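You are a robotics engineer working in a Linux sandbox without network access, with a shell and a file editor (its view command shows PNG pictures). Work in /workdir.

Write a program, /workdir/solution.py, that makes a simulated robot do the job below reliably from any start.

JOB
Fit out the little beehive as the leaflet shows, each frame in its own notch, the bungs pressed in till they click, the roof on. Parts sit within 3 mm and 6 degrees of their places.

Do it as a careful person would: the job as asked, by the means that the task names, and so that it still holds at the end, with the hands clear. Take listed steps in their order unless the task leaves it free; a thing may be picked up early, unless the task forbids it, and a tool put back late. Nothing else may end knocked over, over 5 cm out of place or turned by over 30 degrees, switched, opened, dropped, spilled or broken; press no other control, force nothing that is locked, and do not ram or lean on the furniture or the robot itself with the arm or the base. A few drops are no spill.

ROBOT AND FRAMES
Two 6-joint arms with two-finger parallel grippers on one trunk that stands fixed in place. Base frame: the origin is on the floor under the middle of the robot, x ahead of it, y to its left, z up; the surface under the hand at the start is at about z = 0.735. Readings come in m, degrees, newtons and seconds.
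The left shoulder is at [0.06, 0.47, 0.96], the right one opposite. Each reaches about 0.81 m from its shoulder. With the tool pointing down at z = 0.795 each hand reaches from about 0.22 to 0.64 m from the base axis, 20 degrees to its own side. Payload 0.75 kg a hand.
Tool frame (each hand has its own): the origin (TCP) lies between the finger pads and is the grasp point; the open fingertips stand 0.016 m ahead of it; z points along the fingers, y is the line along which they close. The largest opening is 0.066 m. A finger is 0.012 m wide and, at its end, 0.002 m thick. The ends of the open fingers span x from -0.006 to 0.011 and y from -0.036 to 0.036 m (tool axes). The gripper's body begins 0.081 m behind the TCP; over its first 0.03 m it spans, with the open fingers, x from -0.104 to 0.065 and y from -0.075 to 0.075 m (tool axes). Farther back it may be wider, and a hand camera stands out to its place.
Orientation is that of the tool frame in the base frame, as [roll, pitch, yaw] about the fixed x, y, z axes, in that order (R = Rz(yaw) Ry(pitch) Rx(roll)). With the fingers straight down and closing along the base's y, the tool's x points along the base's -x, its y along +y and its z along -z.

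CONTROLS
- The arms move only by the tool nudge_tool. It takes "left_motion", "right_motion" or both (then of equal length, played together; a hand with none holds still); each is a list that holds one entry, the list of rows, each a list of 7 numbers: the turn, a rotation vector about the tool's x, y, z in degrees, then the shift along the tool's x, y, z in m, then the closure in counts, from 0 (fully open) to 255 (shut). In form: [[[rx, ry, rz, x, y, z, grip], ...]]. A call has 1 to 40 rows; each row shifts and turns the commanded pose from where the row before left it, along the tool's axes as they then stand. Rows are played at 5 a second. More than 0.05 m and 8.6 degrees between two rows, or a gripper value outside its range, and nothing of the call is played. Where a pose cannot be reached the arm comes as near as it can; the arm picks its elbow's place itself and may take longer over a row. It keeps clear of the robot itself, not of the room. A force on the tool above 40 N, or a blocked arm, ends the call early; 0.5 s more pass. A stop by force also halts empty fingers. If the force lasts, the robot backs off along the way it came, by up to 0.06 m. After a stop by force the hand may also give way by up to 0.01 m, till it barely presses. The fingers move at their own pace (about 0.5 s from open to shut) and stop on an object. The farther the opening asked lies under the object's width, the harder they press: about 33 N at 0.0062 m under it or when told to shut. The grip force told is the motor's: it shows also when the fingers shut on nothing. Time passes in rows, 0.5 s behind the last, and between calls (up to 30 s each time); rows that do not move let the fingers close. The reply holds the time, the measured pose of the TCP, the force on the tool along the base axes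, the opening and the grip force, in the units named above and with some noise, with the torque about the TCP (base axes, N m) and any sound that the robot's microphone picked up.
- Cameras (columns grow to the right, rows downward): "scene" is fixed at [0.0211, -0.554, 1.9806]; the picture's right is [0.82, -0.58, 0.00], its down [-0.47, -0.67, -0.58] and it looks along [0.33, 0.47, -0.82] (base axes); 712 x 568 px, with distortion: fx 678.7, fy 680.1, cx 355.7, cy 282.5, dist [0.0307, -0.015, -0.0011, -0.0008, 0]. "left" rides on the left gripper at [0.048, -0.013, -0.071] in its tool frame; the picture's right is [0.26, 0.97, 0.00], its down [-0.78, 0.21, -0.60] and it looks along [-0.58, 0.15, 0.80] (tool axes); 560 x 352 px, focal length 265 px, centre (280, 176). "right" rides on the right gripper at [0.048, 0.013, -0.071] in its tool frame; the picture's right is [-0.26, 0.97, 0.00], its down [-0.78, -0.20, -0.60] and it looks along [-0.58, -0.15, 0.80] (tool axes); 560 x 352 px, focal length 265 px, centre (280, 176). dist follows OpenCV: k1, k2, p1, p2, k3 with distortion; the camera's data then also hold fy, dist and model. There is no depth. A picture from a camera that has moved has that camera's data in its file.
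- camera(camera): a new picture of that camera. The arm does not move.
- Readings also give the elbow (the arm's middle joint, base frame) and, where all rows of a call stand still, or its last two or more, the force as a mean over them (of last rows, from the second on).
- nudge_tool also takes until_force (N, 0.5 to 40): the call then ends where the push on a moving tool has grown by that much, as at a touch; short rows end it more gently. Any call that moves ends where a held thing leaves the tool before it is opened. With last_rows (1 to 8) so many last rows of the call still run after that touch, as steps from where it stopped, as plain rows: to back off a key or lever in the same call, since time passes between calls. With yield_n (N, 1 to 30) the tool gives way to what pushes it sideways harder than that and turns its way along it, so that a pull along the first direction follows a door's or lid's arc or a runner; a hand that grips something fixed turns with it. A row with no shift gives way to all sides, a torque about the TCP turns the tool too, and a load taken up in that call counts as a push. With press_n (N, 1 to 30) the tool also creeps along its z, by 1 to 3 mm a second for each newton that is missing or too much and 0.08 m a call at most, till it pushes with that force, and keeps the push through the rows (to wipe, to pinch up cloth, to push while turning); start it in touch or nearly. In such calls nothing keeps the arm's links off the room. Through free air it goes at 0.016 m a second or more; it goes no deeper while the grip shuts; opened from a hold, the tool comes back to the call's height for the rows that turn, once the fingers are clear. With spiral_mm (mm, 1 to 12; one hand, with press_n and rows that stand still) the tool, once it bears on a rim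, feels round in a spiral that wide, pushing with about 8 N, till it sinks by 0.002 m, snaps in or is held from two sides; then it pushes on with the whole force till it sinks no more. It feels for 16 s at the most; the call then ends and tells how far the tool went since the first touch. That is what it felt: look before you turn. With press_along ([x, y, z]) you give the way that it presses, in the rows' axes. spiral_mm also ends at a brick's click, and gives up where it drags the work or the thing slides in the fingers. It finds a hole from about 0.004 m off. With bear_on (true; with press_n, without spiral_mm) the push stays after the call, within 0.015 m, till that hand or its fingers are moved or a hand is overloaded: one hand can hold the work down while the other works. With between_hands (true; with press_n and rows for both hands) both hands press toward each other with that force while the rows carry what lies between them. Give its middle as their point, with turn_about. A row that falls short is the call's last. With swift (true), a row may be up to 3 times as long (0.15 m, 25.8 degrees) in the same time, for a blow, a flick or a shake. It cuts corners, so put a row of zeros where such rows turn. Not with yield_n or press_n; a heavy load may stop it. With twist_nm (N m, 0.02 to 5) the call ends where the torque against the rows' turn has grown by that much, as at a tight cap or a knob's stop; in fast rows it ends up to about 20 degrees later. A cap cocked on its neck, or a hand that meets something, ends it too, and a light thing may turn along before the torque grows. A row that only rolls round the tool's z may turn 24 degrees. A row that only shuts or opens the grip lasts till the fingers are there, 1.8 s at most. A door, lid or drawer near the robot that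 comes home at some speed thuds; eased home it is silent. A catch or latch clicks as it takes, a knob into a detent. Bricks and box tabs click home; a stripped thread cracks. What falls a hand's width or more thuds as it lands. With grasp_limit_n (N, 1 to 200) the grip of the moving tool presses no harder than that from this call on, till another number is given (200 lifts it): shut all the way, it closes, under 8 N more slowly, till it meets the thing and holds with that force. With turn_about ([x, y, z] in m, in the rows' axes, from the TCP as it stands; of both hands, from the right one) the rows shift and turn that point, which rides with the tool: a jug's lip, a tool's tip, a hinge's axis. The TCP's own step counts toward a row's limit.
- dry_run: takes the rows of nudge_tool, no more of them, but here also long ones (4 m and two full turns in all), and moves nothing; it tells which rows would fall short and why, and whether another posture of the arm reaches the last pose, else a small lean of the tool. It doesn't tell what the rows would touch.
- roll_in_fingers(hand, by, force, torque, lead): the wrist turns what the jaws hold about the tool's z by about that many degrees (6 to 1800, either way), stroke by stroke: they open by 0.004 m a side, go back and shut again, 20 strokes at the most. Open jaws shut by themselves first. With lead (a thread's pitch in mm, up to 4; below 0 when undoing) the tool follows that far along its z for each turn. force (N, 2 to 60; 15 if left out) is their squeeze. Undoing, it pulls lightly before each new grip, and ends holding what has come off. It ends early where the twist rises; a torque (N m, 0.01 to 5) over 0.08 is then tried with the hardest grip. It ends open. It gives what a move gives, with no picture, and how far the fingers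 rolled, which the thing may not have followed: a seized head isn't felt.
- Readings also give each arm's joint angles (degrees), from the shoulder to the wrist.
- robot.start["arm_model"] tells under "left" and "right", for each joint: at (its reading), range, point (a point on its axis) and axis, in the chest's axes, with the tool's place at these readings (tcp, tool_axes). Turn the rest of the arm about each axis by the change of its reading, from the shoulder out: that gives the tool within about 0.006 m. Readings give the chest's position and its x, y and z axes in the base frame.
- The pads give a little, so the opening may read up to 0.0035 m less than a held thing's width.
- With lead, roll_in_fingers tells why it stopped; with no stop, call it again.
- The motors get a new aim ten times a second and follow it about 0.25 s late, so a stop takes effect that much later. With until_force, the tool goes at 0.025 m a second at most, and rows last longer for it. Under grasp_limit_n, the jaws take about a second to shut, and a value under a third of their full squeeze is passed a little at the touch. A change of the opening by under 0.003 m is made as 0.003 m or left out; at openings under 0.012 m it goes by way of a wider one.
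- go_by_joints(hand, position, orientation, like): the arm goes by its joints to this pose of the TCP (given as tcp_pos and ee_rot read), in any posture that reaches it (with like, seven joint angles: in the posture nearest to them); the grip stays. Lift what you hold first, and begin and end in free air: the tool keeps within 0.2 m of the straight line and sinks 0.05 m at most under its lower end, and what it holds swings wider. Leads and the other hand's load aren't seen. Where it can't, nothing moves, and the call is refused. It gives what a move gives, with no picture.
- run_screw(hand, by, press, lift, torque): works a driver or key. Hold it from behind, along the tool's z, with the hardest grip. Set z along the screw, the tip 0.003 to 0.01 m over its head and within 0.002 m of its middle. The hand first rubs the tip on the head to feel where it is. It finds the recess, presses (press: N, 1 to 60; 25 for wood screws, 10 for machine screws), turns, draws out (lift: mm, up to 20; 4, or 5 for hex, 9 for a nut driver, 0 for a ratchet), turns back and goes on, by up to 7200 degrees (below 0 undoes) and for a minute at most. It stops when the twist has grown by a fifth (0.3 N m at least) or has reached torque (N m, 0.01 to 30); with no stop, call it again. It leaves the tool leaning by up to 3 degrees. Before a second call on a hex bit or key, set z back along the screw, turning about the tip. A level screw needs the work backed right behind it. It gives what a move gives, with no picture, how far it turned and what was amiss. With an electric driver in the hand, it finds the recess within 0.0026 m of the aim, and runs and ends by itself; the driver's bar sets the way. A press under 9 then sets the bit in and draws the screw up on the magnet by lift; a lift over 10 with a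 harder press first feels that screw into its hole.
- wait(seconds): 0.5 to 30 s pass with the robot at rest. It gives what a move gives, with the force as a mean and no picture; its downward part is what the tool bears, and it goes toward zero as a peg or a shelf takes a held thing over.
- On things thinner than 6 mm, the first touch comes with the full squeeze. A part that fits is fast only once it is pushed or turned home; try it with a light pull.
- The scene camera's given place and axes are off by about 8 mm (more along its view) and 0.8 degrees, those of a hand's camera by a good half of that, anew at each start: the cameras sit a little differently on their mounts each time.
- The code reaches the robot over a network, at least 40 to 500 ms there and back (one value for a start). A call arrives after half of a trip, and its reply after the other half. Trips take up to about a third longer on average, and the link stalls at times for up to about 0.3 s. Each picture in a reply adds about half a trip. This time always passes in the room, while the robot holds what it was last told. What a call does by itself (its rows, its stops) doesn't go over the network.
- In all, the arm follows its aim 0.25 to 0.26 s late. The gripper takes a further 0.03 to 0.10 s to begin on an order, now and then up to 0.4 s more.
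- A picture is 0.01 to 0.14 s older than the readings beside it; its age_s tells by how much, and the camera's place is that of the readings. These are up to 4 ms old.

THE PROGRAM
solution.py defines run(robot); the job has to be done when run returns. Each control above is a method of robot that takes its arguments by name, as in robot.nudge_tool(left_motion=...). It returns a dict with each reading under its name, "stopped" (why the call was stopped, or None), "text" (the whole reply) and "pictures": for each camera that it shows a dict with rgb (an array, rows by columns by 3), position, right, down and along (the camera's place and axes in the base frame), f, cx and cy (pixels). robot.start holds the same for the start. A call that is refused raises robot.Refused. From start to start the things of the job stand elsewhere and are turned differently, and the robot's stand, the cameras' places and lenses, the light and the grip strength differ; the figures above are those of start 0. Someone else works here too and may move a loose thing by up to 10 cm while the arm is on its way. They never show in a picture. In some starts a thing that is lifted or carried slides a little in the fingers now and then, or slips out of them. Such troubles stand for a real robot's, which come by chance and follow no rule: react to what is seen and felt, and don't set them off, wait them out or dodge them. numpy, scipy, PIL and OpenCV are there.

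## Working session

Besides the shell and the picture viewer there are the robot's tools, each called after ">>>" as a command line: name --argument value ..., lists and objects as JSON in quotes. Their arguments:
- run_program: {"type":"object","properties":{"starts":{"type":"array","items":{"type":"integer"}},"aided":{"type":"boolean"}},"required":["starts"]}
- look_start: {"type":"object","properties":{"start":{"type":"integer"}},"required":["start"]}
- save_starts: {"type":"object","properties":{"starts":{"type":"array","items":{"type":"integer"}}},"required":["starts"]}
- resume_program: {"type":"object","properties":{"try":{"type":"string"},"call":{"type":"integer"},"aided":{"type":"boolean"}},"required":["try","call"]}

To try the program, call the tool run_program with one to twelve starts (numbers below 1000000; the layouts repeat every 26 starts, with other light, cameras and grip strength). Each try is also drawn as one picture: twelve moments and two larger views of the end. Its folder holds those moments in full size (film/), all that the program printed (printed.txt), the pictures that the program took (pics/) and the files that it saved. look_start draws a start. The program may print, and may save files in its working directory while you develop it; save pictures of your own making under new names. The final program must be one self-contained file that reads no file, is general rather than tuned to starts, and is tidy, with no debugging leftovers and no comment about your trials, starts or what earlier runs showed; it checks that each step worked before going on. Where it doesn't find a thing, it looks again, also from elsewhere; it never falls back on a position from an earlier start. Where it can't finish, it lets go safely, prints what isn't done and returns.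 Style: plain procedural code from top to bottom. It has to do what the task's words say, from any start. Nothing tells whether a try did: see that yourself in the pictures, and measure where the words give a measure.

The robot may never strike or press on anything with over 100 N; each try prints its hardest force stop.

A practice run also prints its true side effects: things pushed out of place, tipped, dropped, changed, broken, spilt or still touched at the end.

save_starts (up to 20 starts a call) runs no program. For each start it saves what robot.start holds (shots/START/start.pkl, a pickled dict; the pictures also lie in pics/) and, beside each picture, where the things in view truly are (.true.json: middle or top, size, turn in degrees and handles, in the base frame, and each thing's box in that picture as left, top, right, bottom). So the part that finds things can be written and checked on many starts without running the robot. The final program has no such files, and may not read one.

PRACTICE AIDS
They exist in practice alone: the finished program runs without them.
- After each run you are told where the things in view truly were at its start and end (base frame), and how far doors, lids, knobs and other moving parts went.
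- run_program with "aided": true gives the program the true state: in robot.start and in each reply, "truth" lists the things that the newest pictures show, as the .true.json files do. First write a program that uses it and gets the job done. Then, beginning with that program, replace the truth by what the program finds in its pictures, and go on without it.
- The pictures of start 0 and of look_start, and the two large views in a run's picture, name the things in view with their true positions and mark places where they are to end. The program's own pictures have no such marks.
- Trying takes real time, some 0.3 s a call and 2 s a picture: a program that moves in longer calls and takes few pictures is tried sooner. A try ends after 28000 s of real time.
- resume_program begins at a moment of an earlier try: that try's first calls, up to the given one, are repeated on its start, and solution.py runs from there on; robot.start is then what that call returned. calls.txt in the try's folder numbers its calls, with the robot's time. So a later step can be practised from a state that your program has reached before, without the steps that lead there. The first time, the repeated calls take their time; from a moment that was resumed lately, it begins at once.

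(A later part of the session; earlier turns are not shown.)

```bash
cd /workdir; sed -n 700,1130p solution.py
```

```text
        yield [start, first, np.clip(middle, LOWEST, HIGHEST), last, goal]


def travel(robot, hand, goal):
    """Takes the arm to these joint angles through free air."""
    grade, way = 0, None
    for number, stations in enumerate(ways_to(hand, goal)):
        grade, way = max((grade, way), (way_grade(hand, stations), stations), key=lambda one: one[0])
        if grade > (2 if number < 24 else 1):
            break
    if way is None:
        raise Trouble('the %s arm finds no free way' % hand)
    if not follow(robot, hand, np.vstack([eased(a, b, hand) for a, b in zip(way, way[1:])])):
        raise Trouble('the %s arm was stopped on its way' % hand)


def park(robot, hand):
    resting = np.array([-60, -25, 112, 0, 90, 0])
    if np.abs(arms[hand]['q'] - resting).max() > 5:
        travel(robot, hand, resting)


# ---------------------------------------------------------------- looking, and calibrating on the hive

BOARD_TOP, BOARD_THICKNESS = 0.744, 0.009
FAULTS = np.r_[1, 1, 1, 3, 2, 3, spread([18, 18, 6], 0.7), spread(1.5, 0.3)]
scene = {}


def photograph(robot, camera):
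    picture = develop(robot.camera(camera=camera)['pictures'][camera])
    if camera in arms:
        arm = arms[camera]
        note_pose(camera, inverse(arm['given_camera'] @ picture['view']))
        picture.update(q=arm['q'], width=arm['width'])
        place_picture(picture, camera)
    else:
        picture['view'] = scene.get('view', picture['view'])
    for hand, arm in arms.items():
        if hand != camera and (arm['held'] or camera == 'scene'):
            picture['hidden'] |= mask_of(picture, finger_solids(arm['width']) + HAND_BODY, tool_pose(hand))
    return picture


def place_picture(picture, hand):
    tool = tool_pose(hand, picture['q'])
    picture['view'] = inverse(tool @ arms[hand]['camera'])
    picture['hidden'] = mask_of(picture, finger_solids(picture['width']), tool)


def screens(*but):
    """What may stand in the way of a look."""
    held = [(model_of(arm['held']), tool_pose(hand) @ things[arm['held']]['in tool'])
            for hand, arm in arms.items() if arm['held'] not in (None, *but)]
    return held + [(model_of(name), things[name]['pose']) for name in standing('table', 'board', 'stand', 'clutter', *but)]


def viewpoints(hand, target, distances, elevations, count=2500):
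    """Joint angles from which the hand's camera looks past the fingers at the target."""
    azimuth, roll = random.uniform(-180, 180, (2, count))
    sight = turn(2, azimuth) @ turn(1, 90 + random.uniform(*elevations, count)) @ turn(2, roll)
    camera = pose(sight @ turn(0, -17), target - sight[:, :, 2] * random.uniform(*distances, (count, 1)))
    q = joints_for(hand, camera @ inverse(arms[hand]['camera']))
    return q[(joint_room(q) > 8) & (np.abs(q[:, 3]) < 110)]


def sets_level(T, height):
    return pose(turn(2, np.degrees(np.arctan2(T[1, 0] - T[0, 1], T[0, 0] + T[1, 1]))), [T[0, 3], T[1, 3], height])


def find_hive(robot):
    """Finds the hive in the scene camera's picture. From here on, all places are reckoned from it."""
    x, y, yaw = (v.ravel() for v in np.meshgrid(np.arange(0.4, 0.7, 0.007), np.arange(-0.3, 0.3, 0.007), np.arange(-16, 17, 4)))
    poses = pose(turn(2, yaw), np.c_[x, y, np.full(len(x), BOARD_TOP)])
    for _ in range(3):
        picture = photograph(robot, 'scene')
        scores = rough_scores(picture, MODELS['hive'], poses, shown(picture, MODELS['hive'], poses[len(poses) // 2]), 2)
        fits = []
        for start in poses[np.argsort(-scores)[:12]]:
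            doubt = covariance([10, 10, 1], [0.2, 0.2, 3]) + covariance(8, 0.6, inverse(picture['view'] @ start))
            fits.append((refine([(picture, MODELS['hive'], ())], start, start, doubt, (5, 4, 3, 2, 2)), start, doubt))
        fit, start, doubt = max(fits, key=lambda one: one[0]['score'])
        if fit['score'] > 0.4:
            break
    else:
        raise Trouble('the hive was not found')
    views = [(picture, MODELS['hive'], ()), (picture, MODELS['board'], [(MODELS['hive'], fit['pose'])])]
    seen = refine(views, fit['pose'], start, doubt, (5, 4, 3, 2, 2))['pose']
    hive = sets_level(seen, BOARD_TOP)
    scene['view'] = picture['view'] = picture['view'] @ seen @ inverse(hive)
    for name in ('hive', 'board', 'table', 'clutter'):
        put_thing(name, name, hive)
    put_thing('leaflet', 'leaflet', hive @ pose(turn(1, 32), [0.17, 0, -BOARD_THICKNESS]))
    return picture


def calibrate_camera(hand, pictures):
    """Finds the camera's true place on the hand from the outlines of the fingers."""
    views, given = [], arms[hand]['given_camera']
    for picture in pictures:
        model = build_model(finger_solids(picture['width']), gap=0.5)
        tips = (model['stuff'] == 'wedge') & (model['points'][:, 2] > -0.036)
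        model.update({key: value[tips] for key, value in model.items() if len(value) == len(tips)}, smooth=tips[tips])
        views.append((dict(picture, view=np.eye(4), hidden=np.zeros_like(picture['hidden'])), model, ()))
    fit = search(views, inverse(given), covariance(3.5, 0.3, given), 6000, 8)
    arms[hand]['camera'] = inverse(fit['pose'])
    return fit['score'] > 0.6


def hive_in_camera(hand, q, faults):
    """Gives the arm these faults, in units of their usual size; returns where its camera would see the hive."""
    arm, values = arms[hand], faults * FAULTS
    arm.update(offsets=values[:6], base=shift(shoulder(hand)) @ as_pose(values[6:12]) @ shift(-shoulder(hand)),
               flange=as_pose(values[12:]))
    return inverse(tool_pose(hand, q) @ arm['camera']) @ things['hive']['pose']


def fit_faults(hand, sightings):
    """The arm's faults that explain the sightings of the hive best, their covariance, and each sighting's misfit."""
    faults = np.zeros(len(FAULTS))
    for round_ in range(7):
        information, pull, misfits = np.eye(len(faults)), -faults, []
        for q, seen, doubt in sightings:
            jacobian = derivative(lambda values: hive_in_camera(hand, q, values), faults)
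            miss, weight = as_step(inverse(hive_in_camera(hand, q, faults)) @ seen), np.linalg.inv(doubt)
            misfits.append(miss @ weight @ miss)
            weight = weight / (1 + misfits[-1] / 20 * (round_ > 2))
            information, pull = information + jacobian.T @ weight @ jacobian, pull + jacobian.T @ weight @ miss
        faults = faults + np.linalg.solve(information, pull)
    return faults, np.linalg.inv(information), np.array(misfits)


def telling_views(hand, count):
    """Views of the hive that together tell most about the arm's faults, in a handy order."""
    candidates = viewpoints(hand, apply(things['hive']['pose'], [[-0.02, 0, 0.08]])[0], (0.2, 0.3), (35, 80))
    candidates = candidates[clearance(hand, candidates, OPEN) > 0.04][:60]
    rows = [derivative(lambda values: hive_in_camera(hand, q, values), np.zeros(len(FAULTS))) / spread(0.4, 0.15)[:, None]
            for q in candidates]
    hive_in_camera(hand, arms[hand]['q'], np.zeros(len(FAULTS)))
    information, chosen = np.eye(len(FAULTS)), []
    for _ in range(count):
        chosen.append(np.argmax([np.linalg.slogdet(information + row.T @ row)[1] for row in rows]))
        information = information + rows[chosen[-1]].T @ rows[chosen[-1]]
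    return sorted(candidates[chosen], key=lambda q: q[5])


def sight_hive(hand, pictures):
    """Fits the hive to one picture after the other, each guided by those before, and gives the arm the faults that
    explain them. Sightings at odds with the rest are made anew. Returns how many agree."""
    sightings, (faults, doubt, misfits) = {}, fit_faults(hand, [])
    for _ in range(3):
        for number in sorted(set(range(len(pictures))) - set(sightings)):
            picture = pictures[number]
            jacobian = derivative(lambda values: hive_in_camera(hand, picture['q'], values), faults)
            noise = covariance(0.2, 0.04, inverse(hive_in_camera(hand, picture['q'], faults)))
            place_picture(picture, hand)
            leeway = jacobian @ doubt @ jacobian.T + 25 * noise
            fit = search([(picture, MODELS['hive'], ())], things['hive']['pose'], leeway, 8000)
            if fit['score'] > 0.55:
                sightings[number] = picture['q'], picture['view'] @ fit['pose'], fit['doubt'] + noise
                faults, doubt, misfits = fit_faults(hand, sightings.values())
        sightings = {number: sightings[number] for number, misfit in zip(sightings, misfits) if misfit < 20}
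        faults, doubt, misfits = fit_faults(hand, sightings.values())
    hive_in_camera(hand, arms[hand]['q'], faults)
    return len(sightings)


def calibrate_arm(robot, hand):
    """Looks at the hive from several sides and works out how the arm and its camera differ from their readings."""
    pictures = []
    for count in (6, 4, 4):
        for q, width in zip(telling_views(hand, count), (OPEN, 0.045, 0.025, 0.035, 0.055, OPEN)):
            arms[hand]['grip'] = width
            travel(robot, hand, q)
            pictures.append(photograph(robot, hand))
        arms[hand]['grip'] = OPEN
        if calibrate_camera(hand, pictures) and sight_hive(hand, pictures) >= 6:
            arms[hand]['open view'] = pictures[0]
            return put_thing('stand', 'stand', arms[hand]['base'])
    raise Trouble('the %s arm could not be calibrated' % hand)


# ---------------------------------------------------------------- finding the parts

# Hue, how far it may be off, least and most saturation.
TINTS = {'red': (3, 13, 0.38, 1), 'yellow': (52, 11, 0.25, 1), 'brown': (17, 15, 0.22, 1), 'green': (122, 38, 0.14, 1),
         'teal': (183, 43, 0.05, 1), 'wood': (43, 19, 0.04, 0.8), 'white': (0, 180, 0, 0.22), 'metal': (0, 180, 0, 0.26),
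         'black': (0, 180, 0, 0.3)}
FRAMES = ('honey', 'foundation', 'brood')
UPRIGHT, ON_FACE, ON_SIDE, ON_HEAD = np.eye(3), turn(1, 90), turn(0, 90), turn(0, 180)
# The ways in which a part can lie, each with the turn about the upright after which it looks the same.
RESTS = {'block': [(UPRIGHT, 180), (ON_FACE, 360), (ON_SIDE, 360), (ON_HEAD, 180)],
         'landing': [(UPRIGHT, 360)],
         'bung': [(UPRIGHT, 1), (ON_FACE, 360), (ON_HEAD, 1), (turn(0, 35), 360)],
         'crown': [(UPRIGHT, 180)], 'roof': [(UPRIGHT, 180)],
         **{kind: [(UPRIGHT, 180)] + [(turn(0, tilt), 360) for tilt in (90, 20, 43, 66, 108)]
            for kind in (*FRAMES, 'excluder', 'feeder')}}


def odd_rests(kind):
    """Ways in which a part may lie that has fallen against something, not quite the same ones each time."""
    tilts = np.array([13, 27, 44, 64, 90]) * random.uniform(0.88, 1.12)
    rests = [turn(0, tilt) @ turn(2, way) for tilt in tilts for way in range(0, RESTS[kind][0][1], 45)]
    return [(R, 360) for R in rests + [ON_HEAD]]


def corners_of(kind):
    return np.vstack([corners for _, corners in SOLIDS[kind]]) / 1000


def middle_of(kind):
    return MODELS[kind]['outline'].mean(0)


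def resting(kind, R, spots):
    """Poses of a part that is turned by R and lies with its middle over these spots of the ground."""
    offset = -R @ middle_of(kind)
    offset[2] = -(corners_of(kind) @ R[2]).min()
    return pose(R, spots + offset)


def ground(places, *but):
    """The highest points of the standing things over these places."""
    spots, eye = np.c_[places[:, :2], np.full(len(places), 0.6)], np.array([0.5, 0, 60])
    shares = []
    for name in standing('clutter', *but):
        back = inverse(things[name]['pose'])
        shares.append(free_share(model_of(name), apply(back, [eye])[0], apply(back, spots)))
    return np.c_[places[:, :2], 60 - 59.4 * np.min(shares, 0)]


def spots_around(centre, reach, gap, *but):
    """Spots of the ground within both arms' field, and those right under the centre, where a part may have been caught."""
    x, y = np.meshgrid(np.arange(0.19, 0.78, gap), np.arange(-0.64, 0.64, gap))
    near = np.hypot(x - centre[0], y - centre[1]) < reach
    spots = ground(np.c_[x[near], y[near]], *but)
    under = list(itertools.product((-0.004, 0, 0.004), (-0.004, 0, 0.004), np.arange(0.015, BOARD_TOP - centre[2], -0.005)))
    spots = np.vstack([spots, centre + np.reshape(under, (-1, 3))])
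    return spots[spots[:, 2] < BOARD_TOP + 0.15]


def spots_in_hive(centre):
    """Spots at all heights in the open hive, near the centre: a part may hang there by its rim."""
    grid = itertools.product(range(-54, 55, 6), range(-114, 115, 6), range(28, 125, 6))
    spots = apply(things['hive']['pose'], np.array(list(grid)) / 1000)
    spots = spots[np.linalg.norm((spots - centre)[:, :2], axis=1) < 0.06]
    return spots[spots[:, 2] > ground(spots, *(set(things) - {'hive', 'crown board'}))[:, 2]]


def in_sight(picture, points):
    local = apply(picture['view'], points)
    return (local[..., 2] > 0.02) & ~pixel_values(picture['hidden'], project(picture, local), True)


def colours_at(picture, points):
    return pixel_values(picture['hsv'], project(picture, apply(picture['view'], points)), -1)


def tinted(colours, kind):
    """Which of the colours suit the part's first solid; bright ones may be washed out, and black takes on a cast."""
    (usual, span, least, most), (hue, saturation, value) = TINTS[SOLIDS[kind][0][0]], colours.T
    saturation = np.minimum(saturation / np.clip((275 - value) / 60, 0.4, 1), 1)
    if SOLIDS[kind][0][0] == 'black':
        saturation = saturation * np.clip(value / 150, 0.3, 1)
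    return (np.abs((hue - usual + 180) % 360 - 180) <= span) & (saturation >= least) & (saturation <= most)


def core_of(kind, T):
    """Points inside the part's first solid."""
    corners = SOLIDS[kind][0][1]
    return apply(T, (corners.min(0) + np.ptp(corners, axis=0) * list(itertools.product((0.2, 0.5, 0.8), repeat=3))) / 1000)


def core_colours(pictures, kind, T, blinds):
    """The colours in which the pictures show the part's first solid."""
    points = core_of(kind, T)
    return np.vstack([colours_at(picture, points)[in_sight(picture, points) & unscreened(eye_of(picture), points, blinds)]
                      for picture in pictures])


def mean_of(values):
    return values.sum() / max(len(values), 1)


def guesses(picture, kind, rest, period, spots):
    """Poses of a part that rests in this way over these spots, as the picture's colours and edges suggest, with their scores."""
    core, propped = SOLIDS[kind][0][1].mean(0) / 1000, 0.006 * Z * (0.01 < abs(rest[2, 2]) < 0.99)
    spots, model, found = spots[in_sight(picture, spots + Z * middle_of(kind)[2])] + propped, MODELS[kind], []
    for yaw in np.arange(0, period, min(15, 0.9 / np.ptp(corners_of(kind), axis=0).max())):
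        poses = resting(kind, turn(2, yaw) @ rest, spots)
        if rest is not ON_HEAD:
            poses = poses[tinted(colours_at(picture, apply(poses, [core])[:, 0]), kind)]
        if len(poses):
            index = shown(picture, model, poses[len(poses) // 2], in_view=False)
            poses = poses[np.argsort(-rough_scores(picture, model, poses, index[::len(index) // 16 + 1], 3))[:150]]
            found += zip(rough_scores(picture, model, poses, index, 2), poses)
    return distinct(found, 4)


def distinct(scored, count):
    """The best of the scored poses, no two of them alike."""
    kept = []
    for score, T in sorted(scored, key=lambda one: -one[0])[:600]:
        if len(kept) < count and all(np.linalg.norm(T[:3, 3] - U[:3, 3]) > 0.012 or np.trace(T[:3, :3].T @ U[:3, :3]) < 2.8
                                     for _, U in kept):
            kept.append((score, T))
    return kept


def note_fit(name, fit):
    """Notes where a part lies, not sunk into what it lies on."""
    points = apply(fit['pose'], model_of(name)['points'])
    sunk = min(room_around(points[None], 0, standing('table', 'board'))[0], 0)
    over = np.abs(points.mean(0) - things['hive']['pose'][:3, 3])[:2].max() < 0.13
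    things[name]['on hive'] = bool(over and points[:, 2].min() > BOARD_TOP + 0.008)
    things[name].update(pose=shift(-sunk * Z) @ fit['pose'], doubt=fit['doubt'], last=fit['pose'][:3, 3], searches=0)


def lying_fits(name, pictures, rests, spots, count, keep):
    """Fits of a part that lies somewhere over these spots, in its colour and in no other thing's place."""
    kind, blinds, starts, fits = things[name]['kind'], screens(name), [], []
    for rest, period in rests:
        found = [guess for picture in pictures for guess in guesses(picture, kind, rest, period, spots)]
        starts += distinct(found, count if rest is UPRIGHT else count // 2)
    for _, T in starts:
        views = [(picture, MODELS[kind], blinds) for picture in pictures if in_sight(picture, apply(T, corners_of(kind))).any()]
        doubt = covariance([5, 5, 4], [8, 8, 12], shift(middle_of(kind)) @ pose(T[:3, :3].T))
        fit = search(views, T, doubt, 1 + 1000 * keep, keep)
        room = room_around(apply(fit['pose'], MODELS[kind]['points'])[None], 0, (name, 'clutter'))[0]
        buried = np.mean(room_around(core_of(kind, fit['pose'])[:, None], 0, (name, 'clutter')) < -0.001)
        if abs(room) < 0.006 and buried < 0.2 and mean_of(tinted(core_colours(pictures, kind, fit['pose'], blinds), kind)) > 0.35:
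            fits.append(fit)
    return fits


def spot_part(name, pictures, centre, reach, fallen=False, least=0.55):
    """Looks for a part in the pictures, within reach of centre, and tells whether it was found."""
    kind, spots = things[name]['kind'], spots_around(centre, reach, 0.006, name)
    fits = lying_fits(name, pictures, RESTS[kind], spots, 24, 0)
    if fallen:
        fits += lying_fits(name, pictures, odd_rests(kind), np.vstack([spots, spots_in_hive(centre)]), 8, 0)
    if fits:
        T = max(fits, key=merit)['pose']
        spots = spots_around(apply(T, [middle_of(kind)])[0], 0.02, 0.003, name)
        fits += lying_fits(name, pictures, RESTS[kind] + [(T[:3, :3], 1)], spots, 4, 2)
    fits = [fit for fit in fits if fit['score'] > least and fit['count'] > 80]
    if fits:
        note_fit(name, max(fits, key=merit))
    return bool(fits)


def spot_held_frames(robot, pictures):
    """Finds the frames and the excluder that stand in the holders of the parts board, and tells them apart by their
    colours in the hands' pictures. Even in glare, the brood frame's bar is the darkest."""
    board = things['board']['pose']
    stands = [('honey', 'frame holder', board @ shift([0.078, y, 0])) for y in 0.187 + 0.052 * np.arange(5)]
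    stands.append(('excluder', 'excluder holder', board @ shift([-0.1, -0.185, 0])))
    for number, (_, holder, T) in enumerate(stands):
        put_thing('holder %d' % number, holder, T)
    pictures = pictures + look_over(robot, np.vstack([core_of(usual, T) for usual, _, T in stands[:-1]]), [], 2)
    close, found = [picture for picture in pictures if 'q' in picture], []
    for usual, _, T in stands:
        blinds, options = screens() + [(MODELS[other], U) for other, _, U in stands if U is not T], {}
        colours = core_colours(close, usual, T, blinds)
        for kind in FRAMES if usual in FRAMES else [usual]:
            views = [(picture, MODELS[kind], blinds) for picture in pictures]
            fit = refine(views, T, T, covariance([2, 2, 1], 1.5), (5, 5, 3, 2, 2))
            options[kind] = 3 + mean_of(tinted(colours, kind) + (kind == 'brood') * (200 - colours[:, 2]) / 50), fit
        if max(fit['score'] for _, fit in options.values()) > 0.5:
            found.append(options)
    names = missing()
    shares = [[options.get(things[name]['kind'], [0])[0] for name in names] for options in found]
    for row, column in zip(*linear_sum_assignment(np.reshape(shares, (-1, len(names))), maximize=True)):
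        note_fit(names[column], found[row][things[names[column]]['kind']][1])


def free_hand(robot, hand):
    """Gets the other arm out of this one's way."""
    if not arms[OTHER[hand]]['held']:
        park(robot, OTHER[hand])


def seen_from(picture, points, blinds):
    eye = eye_of(picture)
    seen = in_sight(picture, points) & (np.linalg.norm(points - eye, axis=1) < 0.42)
    seen[seen] = unscreened(eye, points[seen], blinds)
    return seen


def look_over(robot, points, pictures, count, distances=(0.24, 0.33)):
    """Adds pictures, from different sides, of those of the points that the pictures so far show least."""
    blinds, views = screens(), []
    for hand in HANDS:
        q = viewpoints(hand, points[random.integers(len(points), size=2500)], distances, (50, 85))
        q = q[tool_pose(hand, q)[:, 2, 3] > BOARD_TOP + 0.125][:200]
        for one in q[room_around(*arm_points(hand, q, OPEN)) > 0.02][:120]:
            picture = dict(arms[hand]['open view'], view=inverse(tool_pose(hand, one) @ arms[hand]['camera']))
            views.append((hand, one, seen_from(picture, points, blinds), eye_of(picture)))
    if not views:
        return pictures
    times_seen = sum((seen_from(picture, points, blinds) for picture in pictures if 'q' in picture), np.zeros(len(points)))
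    wanted, chosen = 0.3 ** times_seen, []
    seen, eyes = (np.array([view[k] for view in views]) for k in (2, 3))
    worth = np.array([1 - np.abs(q - arms[hand]['q']).sum() / 3000 for hand, q, _, _ in views])
    for _ in range(count):
        best = np.argmax(seen @ wanted * worth)
        chosen.append(views[best][:2])
        wanted, worth = wanted * 0.3 ** seen[best], worth * np.clip(np.linalg.norm(eyes - eyes[best], axis=1) / 0.15, 0.4, 1)
    for hand, q in sorted(chosen, key=lambda view: (view[0], view[1][5])):
        free_hand(robot, hand)
        arms[hand]['grip'] = OPEN
        travel(robot, hand, q)
        pictures = pictures + [photograph(robot, hand)]
    return pictures


def missing():
    """The parts whose place is not known, the largest first."""
    order = ('roof', 'feeder', 'crown', *FRAMES, 'excluder', 'landing', 'block', 'bung')
    return [name for kind in order for name, thing in things.items() if thing['kind'] == kind and thing['pose'] is None]


def survey(robot, picture):
    """Looks over the whole table and finds the parts."""
    centre = things['hive']['pose'][:3, 3] - 0.1 * X
    spots = spots_around(centre, 0.52, 0.03)
    spots = spots[spots[:, 2] < BOARD_TOP + 0.005]
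    pictures = look_over(robot, spots + 0.02 * Z, [picture], 8)
    spot_held_frames(robot, pictures)
    for count in (0, 4, 4):
        if missing():
```

```bash
cd /workdir; sed -n 1130,1520p solution.py
```

```text
        if missing():
            pictures = look_over(robot, spots + 0.01 * Z, pictures, count)
        for name in missing():
            spot_part(name, pictures, centre, 1)
    del things['clutter']


def look_for(robot, name):
    """Looks for a part anew, near its last place first, and tells whether it was found."""
    centre, pictures = things[name].get('last', things['hive']['pose'][:3, 3]), []
    for reach, count, *manner in ((0.14, 2, False, 0.7), (0.14, 2, True), (0.3, 4, True), (1, 8, False)):
        spots = spots_around(centre, reach, reach ** 0.5 / 25)
        pictures = look_over(robot, spots + 0.015 * Z, pictures, count)
        if spot_part(name, pictures, centre, reach, *manner):
            return True
    return False


def sight(picture, name):
    """Fits a standing thing to one more picture."""
    thing = things[name]
    doubt = thing.get('doubt', 0) + covariance(1.2, 0.8, shift(middle_of(thing['kind'])))
    return search([(picture, model_of(name), screens(name))], thing['pose'], doubt, 500, 2)


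def notice_changes(picture):
    """Forgets the places of the parts that the picture should show but does not, and tells whether there are any."""
    known = len(standing())
    for name in standing():
        thing = things[name]
        if 'last' in thing and not thing['on hive'] and np.linalg.norm(thing['pose'][:3, 3] - eye_of(picture)) < 0.4:
            whole = len(shown(picture, model_of(name), thing['pose'], in_view=False))
            visible = len(shown(picture, model_of(name), thing['pose'], screens(name)))
            if visible > max(25, 0.6 * whole) and sight(picture, name)['score'] < 0.35:
                thing['pose'] = None
    return len(standing()) < known


def follow_hive(picture):
    """Notes where the hive has got to if it was pushed, and sets the picture's view right by it."""
    T = things['hive']['pose']
    views, wobble = [(picture, MODELS['hive'], screens('hive'))], covariance(0.8, 0.2, inverse(picture['view'] @ T))
    for mm, degrees, tries in ((2, 1, 500), (50, 12, 40000)):
        push = covariance([mm, mm, 0], [0, 0, degrees])
        fit = search(views, T, push + wobble, tries)
        if fit['count'] < 150:
            return
        if fit['score'] > 0.55:
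            moved = T @ as_pose(push @ np.linalg.solve(push + wobble, as_step(inverse(T) @ fit['pose'])))
            if np.abs(apply(moved - T, corners_of('hive'))).max() > 0.0012:
                for name in standing():
                    if name == 'hive' or things[name].get('on hive'):
                        things[name]['pose'] = moved @ inverse(T) @ things[name]['pose']
            picture['view'] = picture['view'] @ fit['pose'] @ inverse(things['hive']['pose'])
            return


def confirm(robot, name):
    """Makes sure of a part's place, and of those of its neighbours."""
    thing = things[name]
    if thing['pose'] is not None:
        points = [apply(things[one]['pose'], model_of(one)['points'] + 4 * model_of(one)['outward'])
                  for one in [name] + ['hive'] * thing['on hive']]
        points = np.vstack([some[::len(some) // 60 + 1] for some in points])
        for picture in look_over(robot, points, [], 1, (0.17, 0.26)):
            if thing['on hive']:
                follow_hive(picture)
            fit = sight(picture, name)
            if fit['score'] > 0.45 and fit['strain'] < 30:
                note_fit(name, fit)
                notice_changes(picture)
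            else:
                thing['pose'] = None
    for other in missing():
        searches = things[other].get('searches', 0)
        if searches < (3 if other == name else 1) and not look_for(robot, other):
            things[other]['searches'] = searches + 1
    if thing['pose'] is None:
        raise Trouble('the %s was not found' % name)


# ---------------------------------------------------------------- choosing grasps and ways

PAD = np.array([0.0032, 0, 0.012])
ABOVE = 0.014
ALONG_BAR = range(-36, 37, 6)
# For each kind: the axis that the fingers close along, the width there, and the points for the pads' middle.
GRIPS = {'block': [(1, 26, [-3, -1.5, 0, 1.5, 3], [0], [38]), (1, 50, [0], [0], [20]), (0, 12, [0], [0], [24, 34])],
         'landing': [(1, 36, [-14.5], [0], [14.5, 15.5]), (0, 10, [-14.5], [-8, 0, 8], [14.5, 15.5])],
         'excluder': [(1, 10, ALONG_BAR, [0], [81, 83.5]), (2, 10.5, [56.5], [-2, 2], [81.75])],
         'feeder': [(1, 14, ALONG_BAR, [0], [80, 81.5]), (2, 10.7, [55.5], [-2, 2], [78.65])],
         'crown': [(1, 14, ALONG_BAR, [0], [19, 21, 23])],
         'roof': [(0, 16, [0], ALONG_BAR, [47, 50, 53])],
         'bung': [(1, 28, [0], [0], [15])],
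         **{kind: [(1, 18, ALONG_BAR, [0], [76, 78.5]), (2, 11, [54.5], [-3, 3], [76.5])] for kind in FRAMES}}
grasp_lists = {}


def grasps_of(kind):
    """The poses of the tool on a part, with the width held and a cost for holding it off its middle or by its edge."""
    if kind not in grasp_lists:
        lists = []
        for axis, width, *ranges in GRIPS[kind]:
            x, y, z, angle, flip = np.array(list(itertools.product(*ranges, range(0, 360, 5), (0, 180)))).T
            across = (turn(2, 90), np.eye(3), turn(0, 90))[axis]
            G = pose(across @ turn(1, angle) @ turn(2, flip), np.c_[x, y, z] / 1000) @ shift(-PAD)
            fit = (flip == 0) | (kind == 'landing' or axis == 2)
            points, pad = hand_points(width / 1000 + 0.004)
            fit[fit] = (distance_to(MODELS[kind], apply(G[fit], points), 0.01) - pad).min(1) > 0.001
            lists.append((G[fit], np.full(fit.sum(), width / 1000), ((x * x + y * y) / 18 ** 2 + (z - z.min()) / 4)[fit]))
        grasp_lists[kind] = [np.concatenate(column) for column in zip(*lists)]
    return grasp_lists[kind]


def likenesses(kind, gap=15):
    """The turns after which a part looks the same."""
    return pose(turn(2, np.arange(0, 360, {'landing': 360, 'bung': gap}.get(kind, 180))))


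def berth(base, T, gates, lead=0.0, drops=(0.0,), loose=False):
    """A place for a part on the thing base. On its way in, it passes narrow mouths at the heights gates, and it comes
    from lead in front of the place. It may be let go at the heights drops. A loose place does not centre the part."""
    return dict(base=base, pose=T, gates=gates, lead=lead, drops=np.array(drops), loose=loose)


def notch(number, kind):
    bar = SOLIDS[kind][0][1][:, 2].min()
    seat = shift(np.array([0, NOTCHES[number][0], 100.2 - bar]) / 1000)
    return berth('hive', seat, (0.117 - seat[2, 3], 0.1 - seat[2, 3], 0.0168), drops=(0, 0.004, 0.007, 0.01))


def berth_pose(place):
    return things[place['base']]['pose'] @ place['pose']


def way_out(name):
    """How high a part has to be lifted till it is clear of what surrounds it."""
    heights = np.arange(0.02, 0.125, 0.005)
    room = room_around(apply(shift(Z * heights[:, None]) @ things[name]['pose'], model_of(name)['points'][::3]), 0, (name,))
    return heights[np.argmax(room > 0.006)]


def backed(P):
    """The tool's pose before it comes down to P, and after it has left."""
    return shift(0.03 * Z - 0.025 * P[..., :3, 2]) @ P


def reach_costs(hand, P, lifted, caution):
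    """Joint angles for the tool's poses P, and a cost that is infinite where the way to them is out of reach.
    Caution (0 to 1) leaves a margin for a part that sits otherwise in the fingers than planned."""
    q = joints_for(hand, np.stack([P, lifted, backed(P)]))
    room = np.minimum(joint_room(q) - 3 * caution, q[..., 2] - 21 - 12 * caution).min(0)
    sight = P[..., 2, :3] @ arms[hand]['camera'][:3, 2]
    cost = 3 * (1 + sight) + 8 / np.maximum(room + 3, 3) + 20 / q[0, ..., 4].clip(1)
    smooth, level = np.ptp(q, axis=0).max(-1) < 60 - 15 * caution, np.abs(P[..., 2, 1]) < 0.72
    return q[0], np.where((room > 0) & smooth & level, cost, np.inf)


def hand_room(name, P, width):
    """The room round the hand, opened so far, while it comes down to each of the tool's poses P."""
    points, pad = hand_points(width)
    room = np.concatenate([room_around(apply(P[first:first + 300], points), pad, (name,), 0.008)
                           for first in range(0, len(P), 300)])
    for higher in (shift(0.012 * Z) @ P, backed(P)):
        near = room > -0.002
        room[near] = np.minimum(room[near], room_around(apply(higher[near], points), pad, (name,), 0.008))
    return room


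def room_costs(name, P, widths, cost, caution):
    """Adds to the finite costs for want of room."""
    for width in np.unique(widths):
        chosen = np.isfinite(cost) & (widths == width)
        if chosen.any():
            room = hand_room(name, P[chosen], width) + 0.0015 - 0.003 * caution
            cost[chosen] += np.where(room > 0, 0.004 / (room.clip(0) + 0.0015), np.inf)
    return cost


def taking(hand, name, T, G, widths, height, caution, roughly=False):
    """For each likeness of the part at T and each grasp: the tool's pose, the joint angles and the cost of taking it."""
    P = (T @ likenesses(things[name]['kind']))[:, None] @ G
    q, cost = reach_costs(hand, P, shift(height * Z) @ P, 0.6 * caution)
    return P, q, cost if roughly else room_costs(name, P, widths + 0.007, cost, 0.6)


def putting(hand, name, place, G, widths, caution, roughly=False):
    """The same for putting it in a place, with the heights at which it is let go as a further, first axis."""
    T = berth_pose(place)
    P = (T @ likenesses(things[name]['kind']))[:, None] @ G
    lifted = shift((place['gates'][0] + ABOVE) * Z - place['lead'] * T[:3, 0]) @ P
    P = shift(place['drops'][:, None, None, None] * Z) @ P
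    q, cost = reach_costs(hand, P, np.broadcast_to(lifted, P.shape), caution)
    cost += (place['drops'] - place['drops'][0])[:, None, None] / 0.006
    return P, q, cost if roughly else room_costs(name, P, widths + 0.003, cost, caution)


def table_places(name, rests):
    """Free spots of the table for a part that rests in one of these ways."""
    kind, count = things[name]['kind'], 3000
    x, y = random.uniform(0.22, 0.5, count), random.uniform(-0.4, 0.4, count) * random.uniform(0.2, 1, count)
    spots = ground(np.c_[x, y], name)
    R = turn(2, random.uniform(0, 360, count)) @ random.choice(rests, count)
    poses = np.array([resting(kind, *pair) for pair in zip(R, spots)])
    level = np.ptp(ground(apply(poses, MODELS[kind]['outline']).reshape(-1, 3), name)[:, 2].reshape(count, -1), axis=1) < 0.001
    points, on_board = apply(poses, surface_points(SOLIDS[kind], 20)), spots[:, 2] > BOARD_TOP - 0.001
    room = np.where(on_board, room_around(points, 0, (name, 'table', 'board')), room_around(points, 0, (name, 'table')))
    free = level & (spots[:, 2] < BOARD_TOP + 0.001) & (room > 0.015)
    return [berth('table', inverse(things['table']['pose']) @ T, (0.006,)) for T in poses[free][:120]]


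def spare_places(name):
    """Places where a part can wait for a new grip: on the table, or in a free notch for the one that cannot stand."""
    kind, upside_down = things[name]['kind'], things[name]['pose'][2, 2] < -0.5
    if kind != 'excluder':
        return table_places(name, [R for R, _ in RESTS[kind][:2 if kind == 'block' or upside_down else 1]])
    places, points = [notch(number, kind) for number in range(len(NOTCHES))], model_of(name)['points']
    return [place for place in places if room_around(apply(berth_pose(place), points)[None], 0, (name, 'hive'))[0] > 0.004]


def leaning(degrees):
    """Leans the tool about its pads, toward one finger."""
    return shift(PAD) @ pose(turn(0, degrees)) @ shift(-PAD)


def moves_of(name, home, caution, lean):
    """Moves that bring a part home or to a place on the way there, or with no home given just lift it, each with its cost."""
    T, height = things[name]['pose'], way_out(name)
    G, widths, costs = grasps_of(things[name]['kind'])
    takes = {hand: taking(hand, name, T, G @ leaning(lean), widths, height, caution) for hand in HANDS}

    def best_move(hand, place, roughly=False):
        _, q, cost = takes[hand]
        k = np.flatnonzero(np.isfinite(cost.min(0)))
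        total = costs[k] + cost[:, None, k]
        if place:
            _, end_q, end_cost = putting(hand, name, place, G[k], widths[k], caution, roughly)
            total = total + end_cost.min(0) + np.abs(q[:, None, k] - end_q[0])[..., 3:].sum(-1) / 200
        if not np.isfinite(total).any():
            return np.inf, None
        like, _, best = np.unravel_index(total.argmin(), total.shape)
        grasp = likenesses(things[name]['kind'])[like] @ G[k[best]]
        return total.min(), dict(hand=hand, grasp=grasp, lean=leaning(lean), width=widths[k[best]], place=place)

    def onward(hand, place, roughly=False):
        k = np.flatnonzero(np.isfinite(ends[hand]))
        cost = taking(hand, name, berth_pose(place), G[k], widths[k], place['gates'][0] + ABOVE, caution, roughly)[2]
        return (ends[hand][k] + cost).min(initial=np.inf)

    moves = [best_move(hand, home) for hand in HANDS]
    if home and min(cost for cost, _ in moves) > 12 and any(np.isfinite(cost).any() for _, _, cost in takes.values()):
        ends = {hand: costs + putting(hand, name, home, G, widths, caution)[2].min((0, 1)) for hand in HANDS}
        places = spare_places(name)
        rough = [min(best_move(hand, place, True)[0] for hand in HANDS) + min(onward(hand, place, True) for hand in HANDS)
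                 for place in places]
        for number in np.argsort(rough)[:min(15, np.isfinite(rough).sum())]:
            cost, move = min((best_move(hand, places[number]) for hand in HANDS), key=lambda one: one[0])
            moves.append((cost + min(onward(hand, places[number]) for hand in HANDS) + 2, move))
    return moves


def plan_move(name, home):
    """The next move of a part: the hand, its grasp and lean, the width held, and the place to bring it to."""
    choices = (1, [0]), (0.6, [0]), (0.6, [5, -5]), (0.6, [10, -10]), (0.3, [0, 15, -15])
    for place, (caution, leans) in itertools.product((home, None), choices):
        cost, move = min((one for lean in leans for one in moves_of(name, place, caution, lean)), key=lambda one: one[0])
        if np.isfinite(cost):
            return move
    raise Trouble('neither hand can get at the %s' % name)


def plan_hand_over(hand, home):
    """Joint angles that hold the part upright in the air, and a grasp on it there for the other hand, with the width held."""
    name, other = arms[hand]['held'], OTHER[hand]
    G, widths, costs = grasps_of(things[name]['kind'])
    ends = costs + np.minimum(putting(other, name, home, G, widths, 1)[2].min((0, 1)), 30)
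    T = pose(turn(2, random.uniform(0, 360, 1500)), random.uniform([0.26, -0.2, 0.86], [0.5, 0.2, 1.02], (1500, 3)))
    P = T @ inverse(things[name]['in tool'])
    q = joints_for(hand, np.stack([P, P @ shift(-0.05 * Z)]))
    good = np.flatnonzero((joint_room(q).min(0) > 10) & (np.ptp(q, axis=0).max(-1) < 35))[:200]
    options = []
    for k in good[room_around(*arm_points(hand, q[0, good])) > 0.04][:60] if len(good) else ():
        _, taking_q, cost = taking(other, name, T[k], G, widths, 0.02, 1, True)
        like, grasp = np.unravel_index(np.argsort(cost + ends, None)[:300:3], cost.shape)
        own = arm_points(other, taking_q[like, grasp], widths.max() + 0.022)
        gap = np.minimum(arm_gap(*own, *arm_points(hand, q[:, k], 0.04)), room_around(*own, (name,)))
        total = np.where(gap > 0.015, cost[like, grasp] + ends[grasp] + 0.1 / gap.clip(0.015), np.inf)
        like, grasp = like[total.argmin()], grasp[total.argmin()]
        options.append((total.min(), q[0, k], likenesses(things[name]['kind'])[like] @ G[grasp], widths[grasp]))
    cost, *plan = min(options, key=lambda option: option[0], default=[np.inf])
    return plan if np.isfinite(cost) else None


def leaflet():
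    """The leaflet's steps in their order, each with its parts, and each part with its kind and its place."""
    frames = [('honey', 4), ('foundation', 3), ('brood', 2), ('foundation', 1), ('honey', 0)]
    return [[('entrance block', 'block', berth('hive', shift([-0.07255, 0, 0.0218]), (0.018,), lead=0.012)),
             ('landing board', 'landing', berth('hive', shift([-0.1055, 0, 0.0118]), (0.013,), lead=0.012))],
            [('frame %d' % (number + 1), kind, notch(number, kind)) for kind, number in frames],
            [('queen excluder', 'excluder', notch(5, 'excluder')), ('feeder', 'feeder', notch(6, 'feeder'))],
            [('crown board', 'crown', berth('hive', shift([0, 0, 0.1128]), (0.0045,)))],
            [(name, 'bung', berth('crown board', shift([0, y, 0.0036]), (0.012,), drops=(0.004,)))
             for name, y in (('first bung', 0.0695), ('second bung', -0.0695))],
            [('roof', 'roof', berth('hive', shift([0, 0, 0.1098]), (0.033, 0.009), drops=(0.0018,), loose=True))]]


# ---------------------------------------------------------------- taking and putting

def pad_of(T):
    return apply(T, [PAD])[0]


def motions_of(hand, point):
    """How a point of the tool shifts and turns in the room for a degree of each joint."""
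    return np.kron(np.eye(2), tool_pose(hand)[:3, :3]) @ derivative(lambda q: tool_pose(hand, q) @ shift(point), arms[hand]['q'])


def creep(robot, hand, point, move, twist):
    """Moves a point of the tool a little, mainly down, without turning back shoulder or elbow, which have much play."""
    scale = spread([0.15, 0.15, 0.4], 0.4)
    least = np.array([-np.inf, -12 * move[2], -12 * move[2], -np.inf, -np.inf, -np.inf])
    effects = np.vstack([motions_of(hand, point) / scale[:, None], np.eye(6)])
    step = lsq_linear(effects, np.r_[np.r_[move, twist] / scale, np.zeros(6)], (least, np.inf)).x
    if not send(robot, hand, [arms[hand]['command'] + step]):
        raise Trouble('the %s arm was stopped' % hand)


def hover(robot, hand, P):
    """Goes straight to P and ends with the joints' play taken up downward, so that the tool can creep down from there."""
    for _ in range(3):
        path = straight(hand, tool_pose(hand), P, 0.008)
        higher = path - np.outer(np.linspace(0, 1, len(path) + 1)[1:], [0, 0.7, 0.7, 0, -1.4, 0])
        free = follow(robot, hand, np.clip(np.vstack([higher, (higher[-1] + path[-1]) / 2, path[-1]]), LOWEST, HIGHEST))
        error = pad_of(tool_pose(hand)) - pad_of(P)
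        if not free or error[2] > 0.012:
            raise Trouble('the %s arm was held up' % hand)
        if np.hypot(*error[:2]) < 0.003 and error[2] > -0.008:
            return


def lower(robot, hand, goal, point=PAD, mouth=0.0, snug=False):
    """Creeps down to goal, keeping a point of the tool over its place, and most slowly at the height of the mouth. Under
    a snug mouth, which guides the part, it steers gently. It stops early at a touch. Returns the height that is left."""
    arm, owed = arms[hand], 0
    while True:
        now = tool_pose(hand)
        error, twist = apply(goal - now, [point])[0], as_step(goal @ inverse(now))[3:]
        height, friction = -error[2], 2.1 / max(lever_of(hand, arm['q']), 0.2)
        if height < 0.0007 or owed > 0.018 or (owed > 0.003 and arm['force'][2] > friction + 2):
            return height
        if snug and height < mouth:
            sideways, down, twist = np.clip(0.5 * error[:2], -0.0005, 0.0005), 0.003, 0 * twist
        else:
            sideways, down = np.clip(0.8 * error[:2], -0.003, 0.003), np.clip(0.3 * abs(height - mouth) + 0.0012, 0.0015, 0.004)
        down = min(down, height + 0.001)
        creep(robot, hand, point, np.r_[sideways, -down], 0.3 * twist)
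        owed = max(0, owed + down + apply(tool_pose(hand) - now, [point])[0, 2])


def centre(robot, hand, goal):
    """Shifts the held part sideways till it hangs over where it is with the tool at goal. Returns how far off it stays."""
    point = things[arms[hand]['held']]['in tool'][:3, 3]
    for count in itertools.count():
        error = apply(goal - tool_pose(hand), [point])[0] * [1, 1, 0]
        if np.linalg.norm(error) < 0.0009 or count == 5:
            return np.linalg.norm(error)
        creep(robot, hand, point, 0.7 * error, np.zeros(3))


def lift(robot, hand, height):
    """Raises the tool straight up, and adds to the command while the soft joints leave it short of that height."""
    arm, path = arms[hand], straight(hand, tool_pose(hand), shift(height * Z) @ tool_pose(hand), 0.006)
    free = follow(robot, hand, path, True)
    for _ in range(3):
        if free and (tool_pose(hand, path[-1]) - tool_pose(hand))[2, 3] > 0.004:
            free = send(robot, hand, [arm['command'] + path[-1] - arm['q']])
    if not free:
        raise Trouble('the %s arm was stopped while lifting' % hand)


def opening_for(name, P, width, gaps):
    """The widest of these openings that has room."""
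    return min(next((width + gap for gap in gaps if hand_room(name, P[None], width + gap)[0] > 0.0025), width + gaps[-1]), OPEN)


def measure_held(pictures, hand):
    """Finds how the part sits in the fingers: much as before, or else flat between the pads, along which it may have slid."""
    name, tool = arms[hand]['held'], tool_pose(hand)
    thing, views = things[name], [(picture, model_of(name), screens(name)) for picture in pictures]
    slide = as_step(shift(-PAD) @ thing['in tool'] @ thing['grasp'] @ shift(PAD)) * [1, 0, 1, 0, 1, 0]
    flat = shift(PAD) @ as_pose(slide) @ inverse(thing['grasp'] @ shift(PAD))
```

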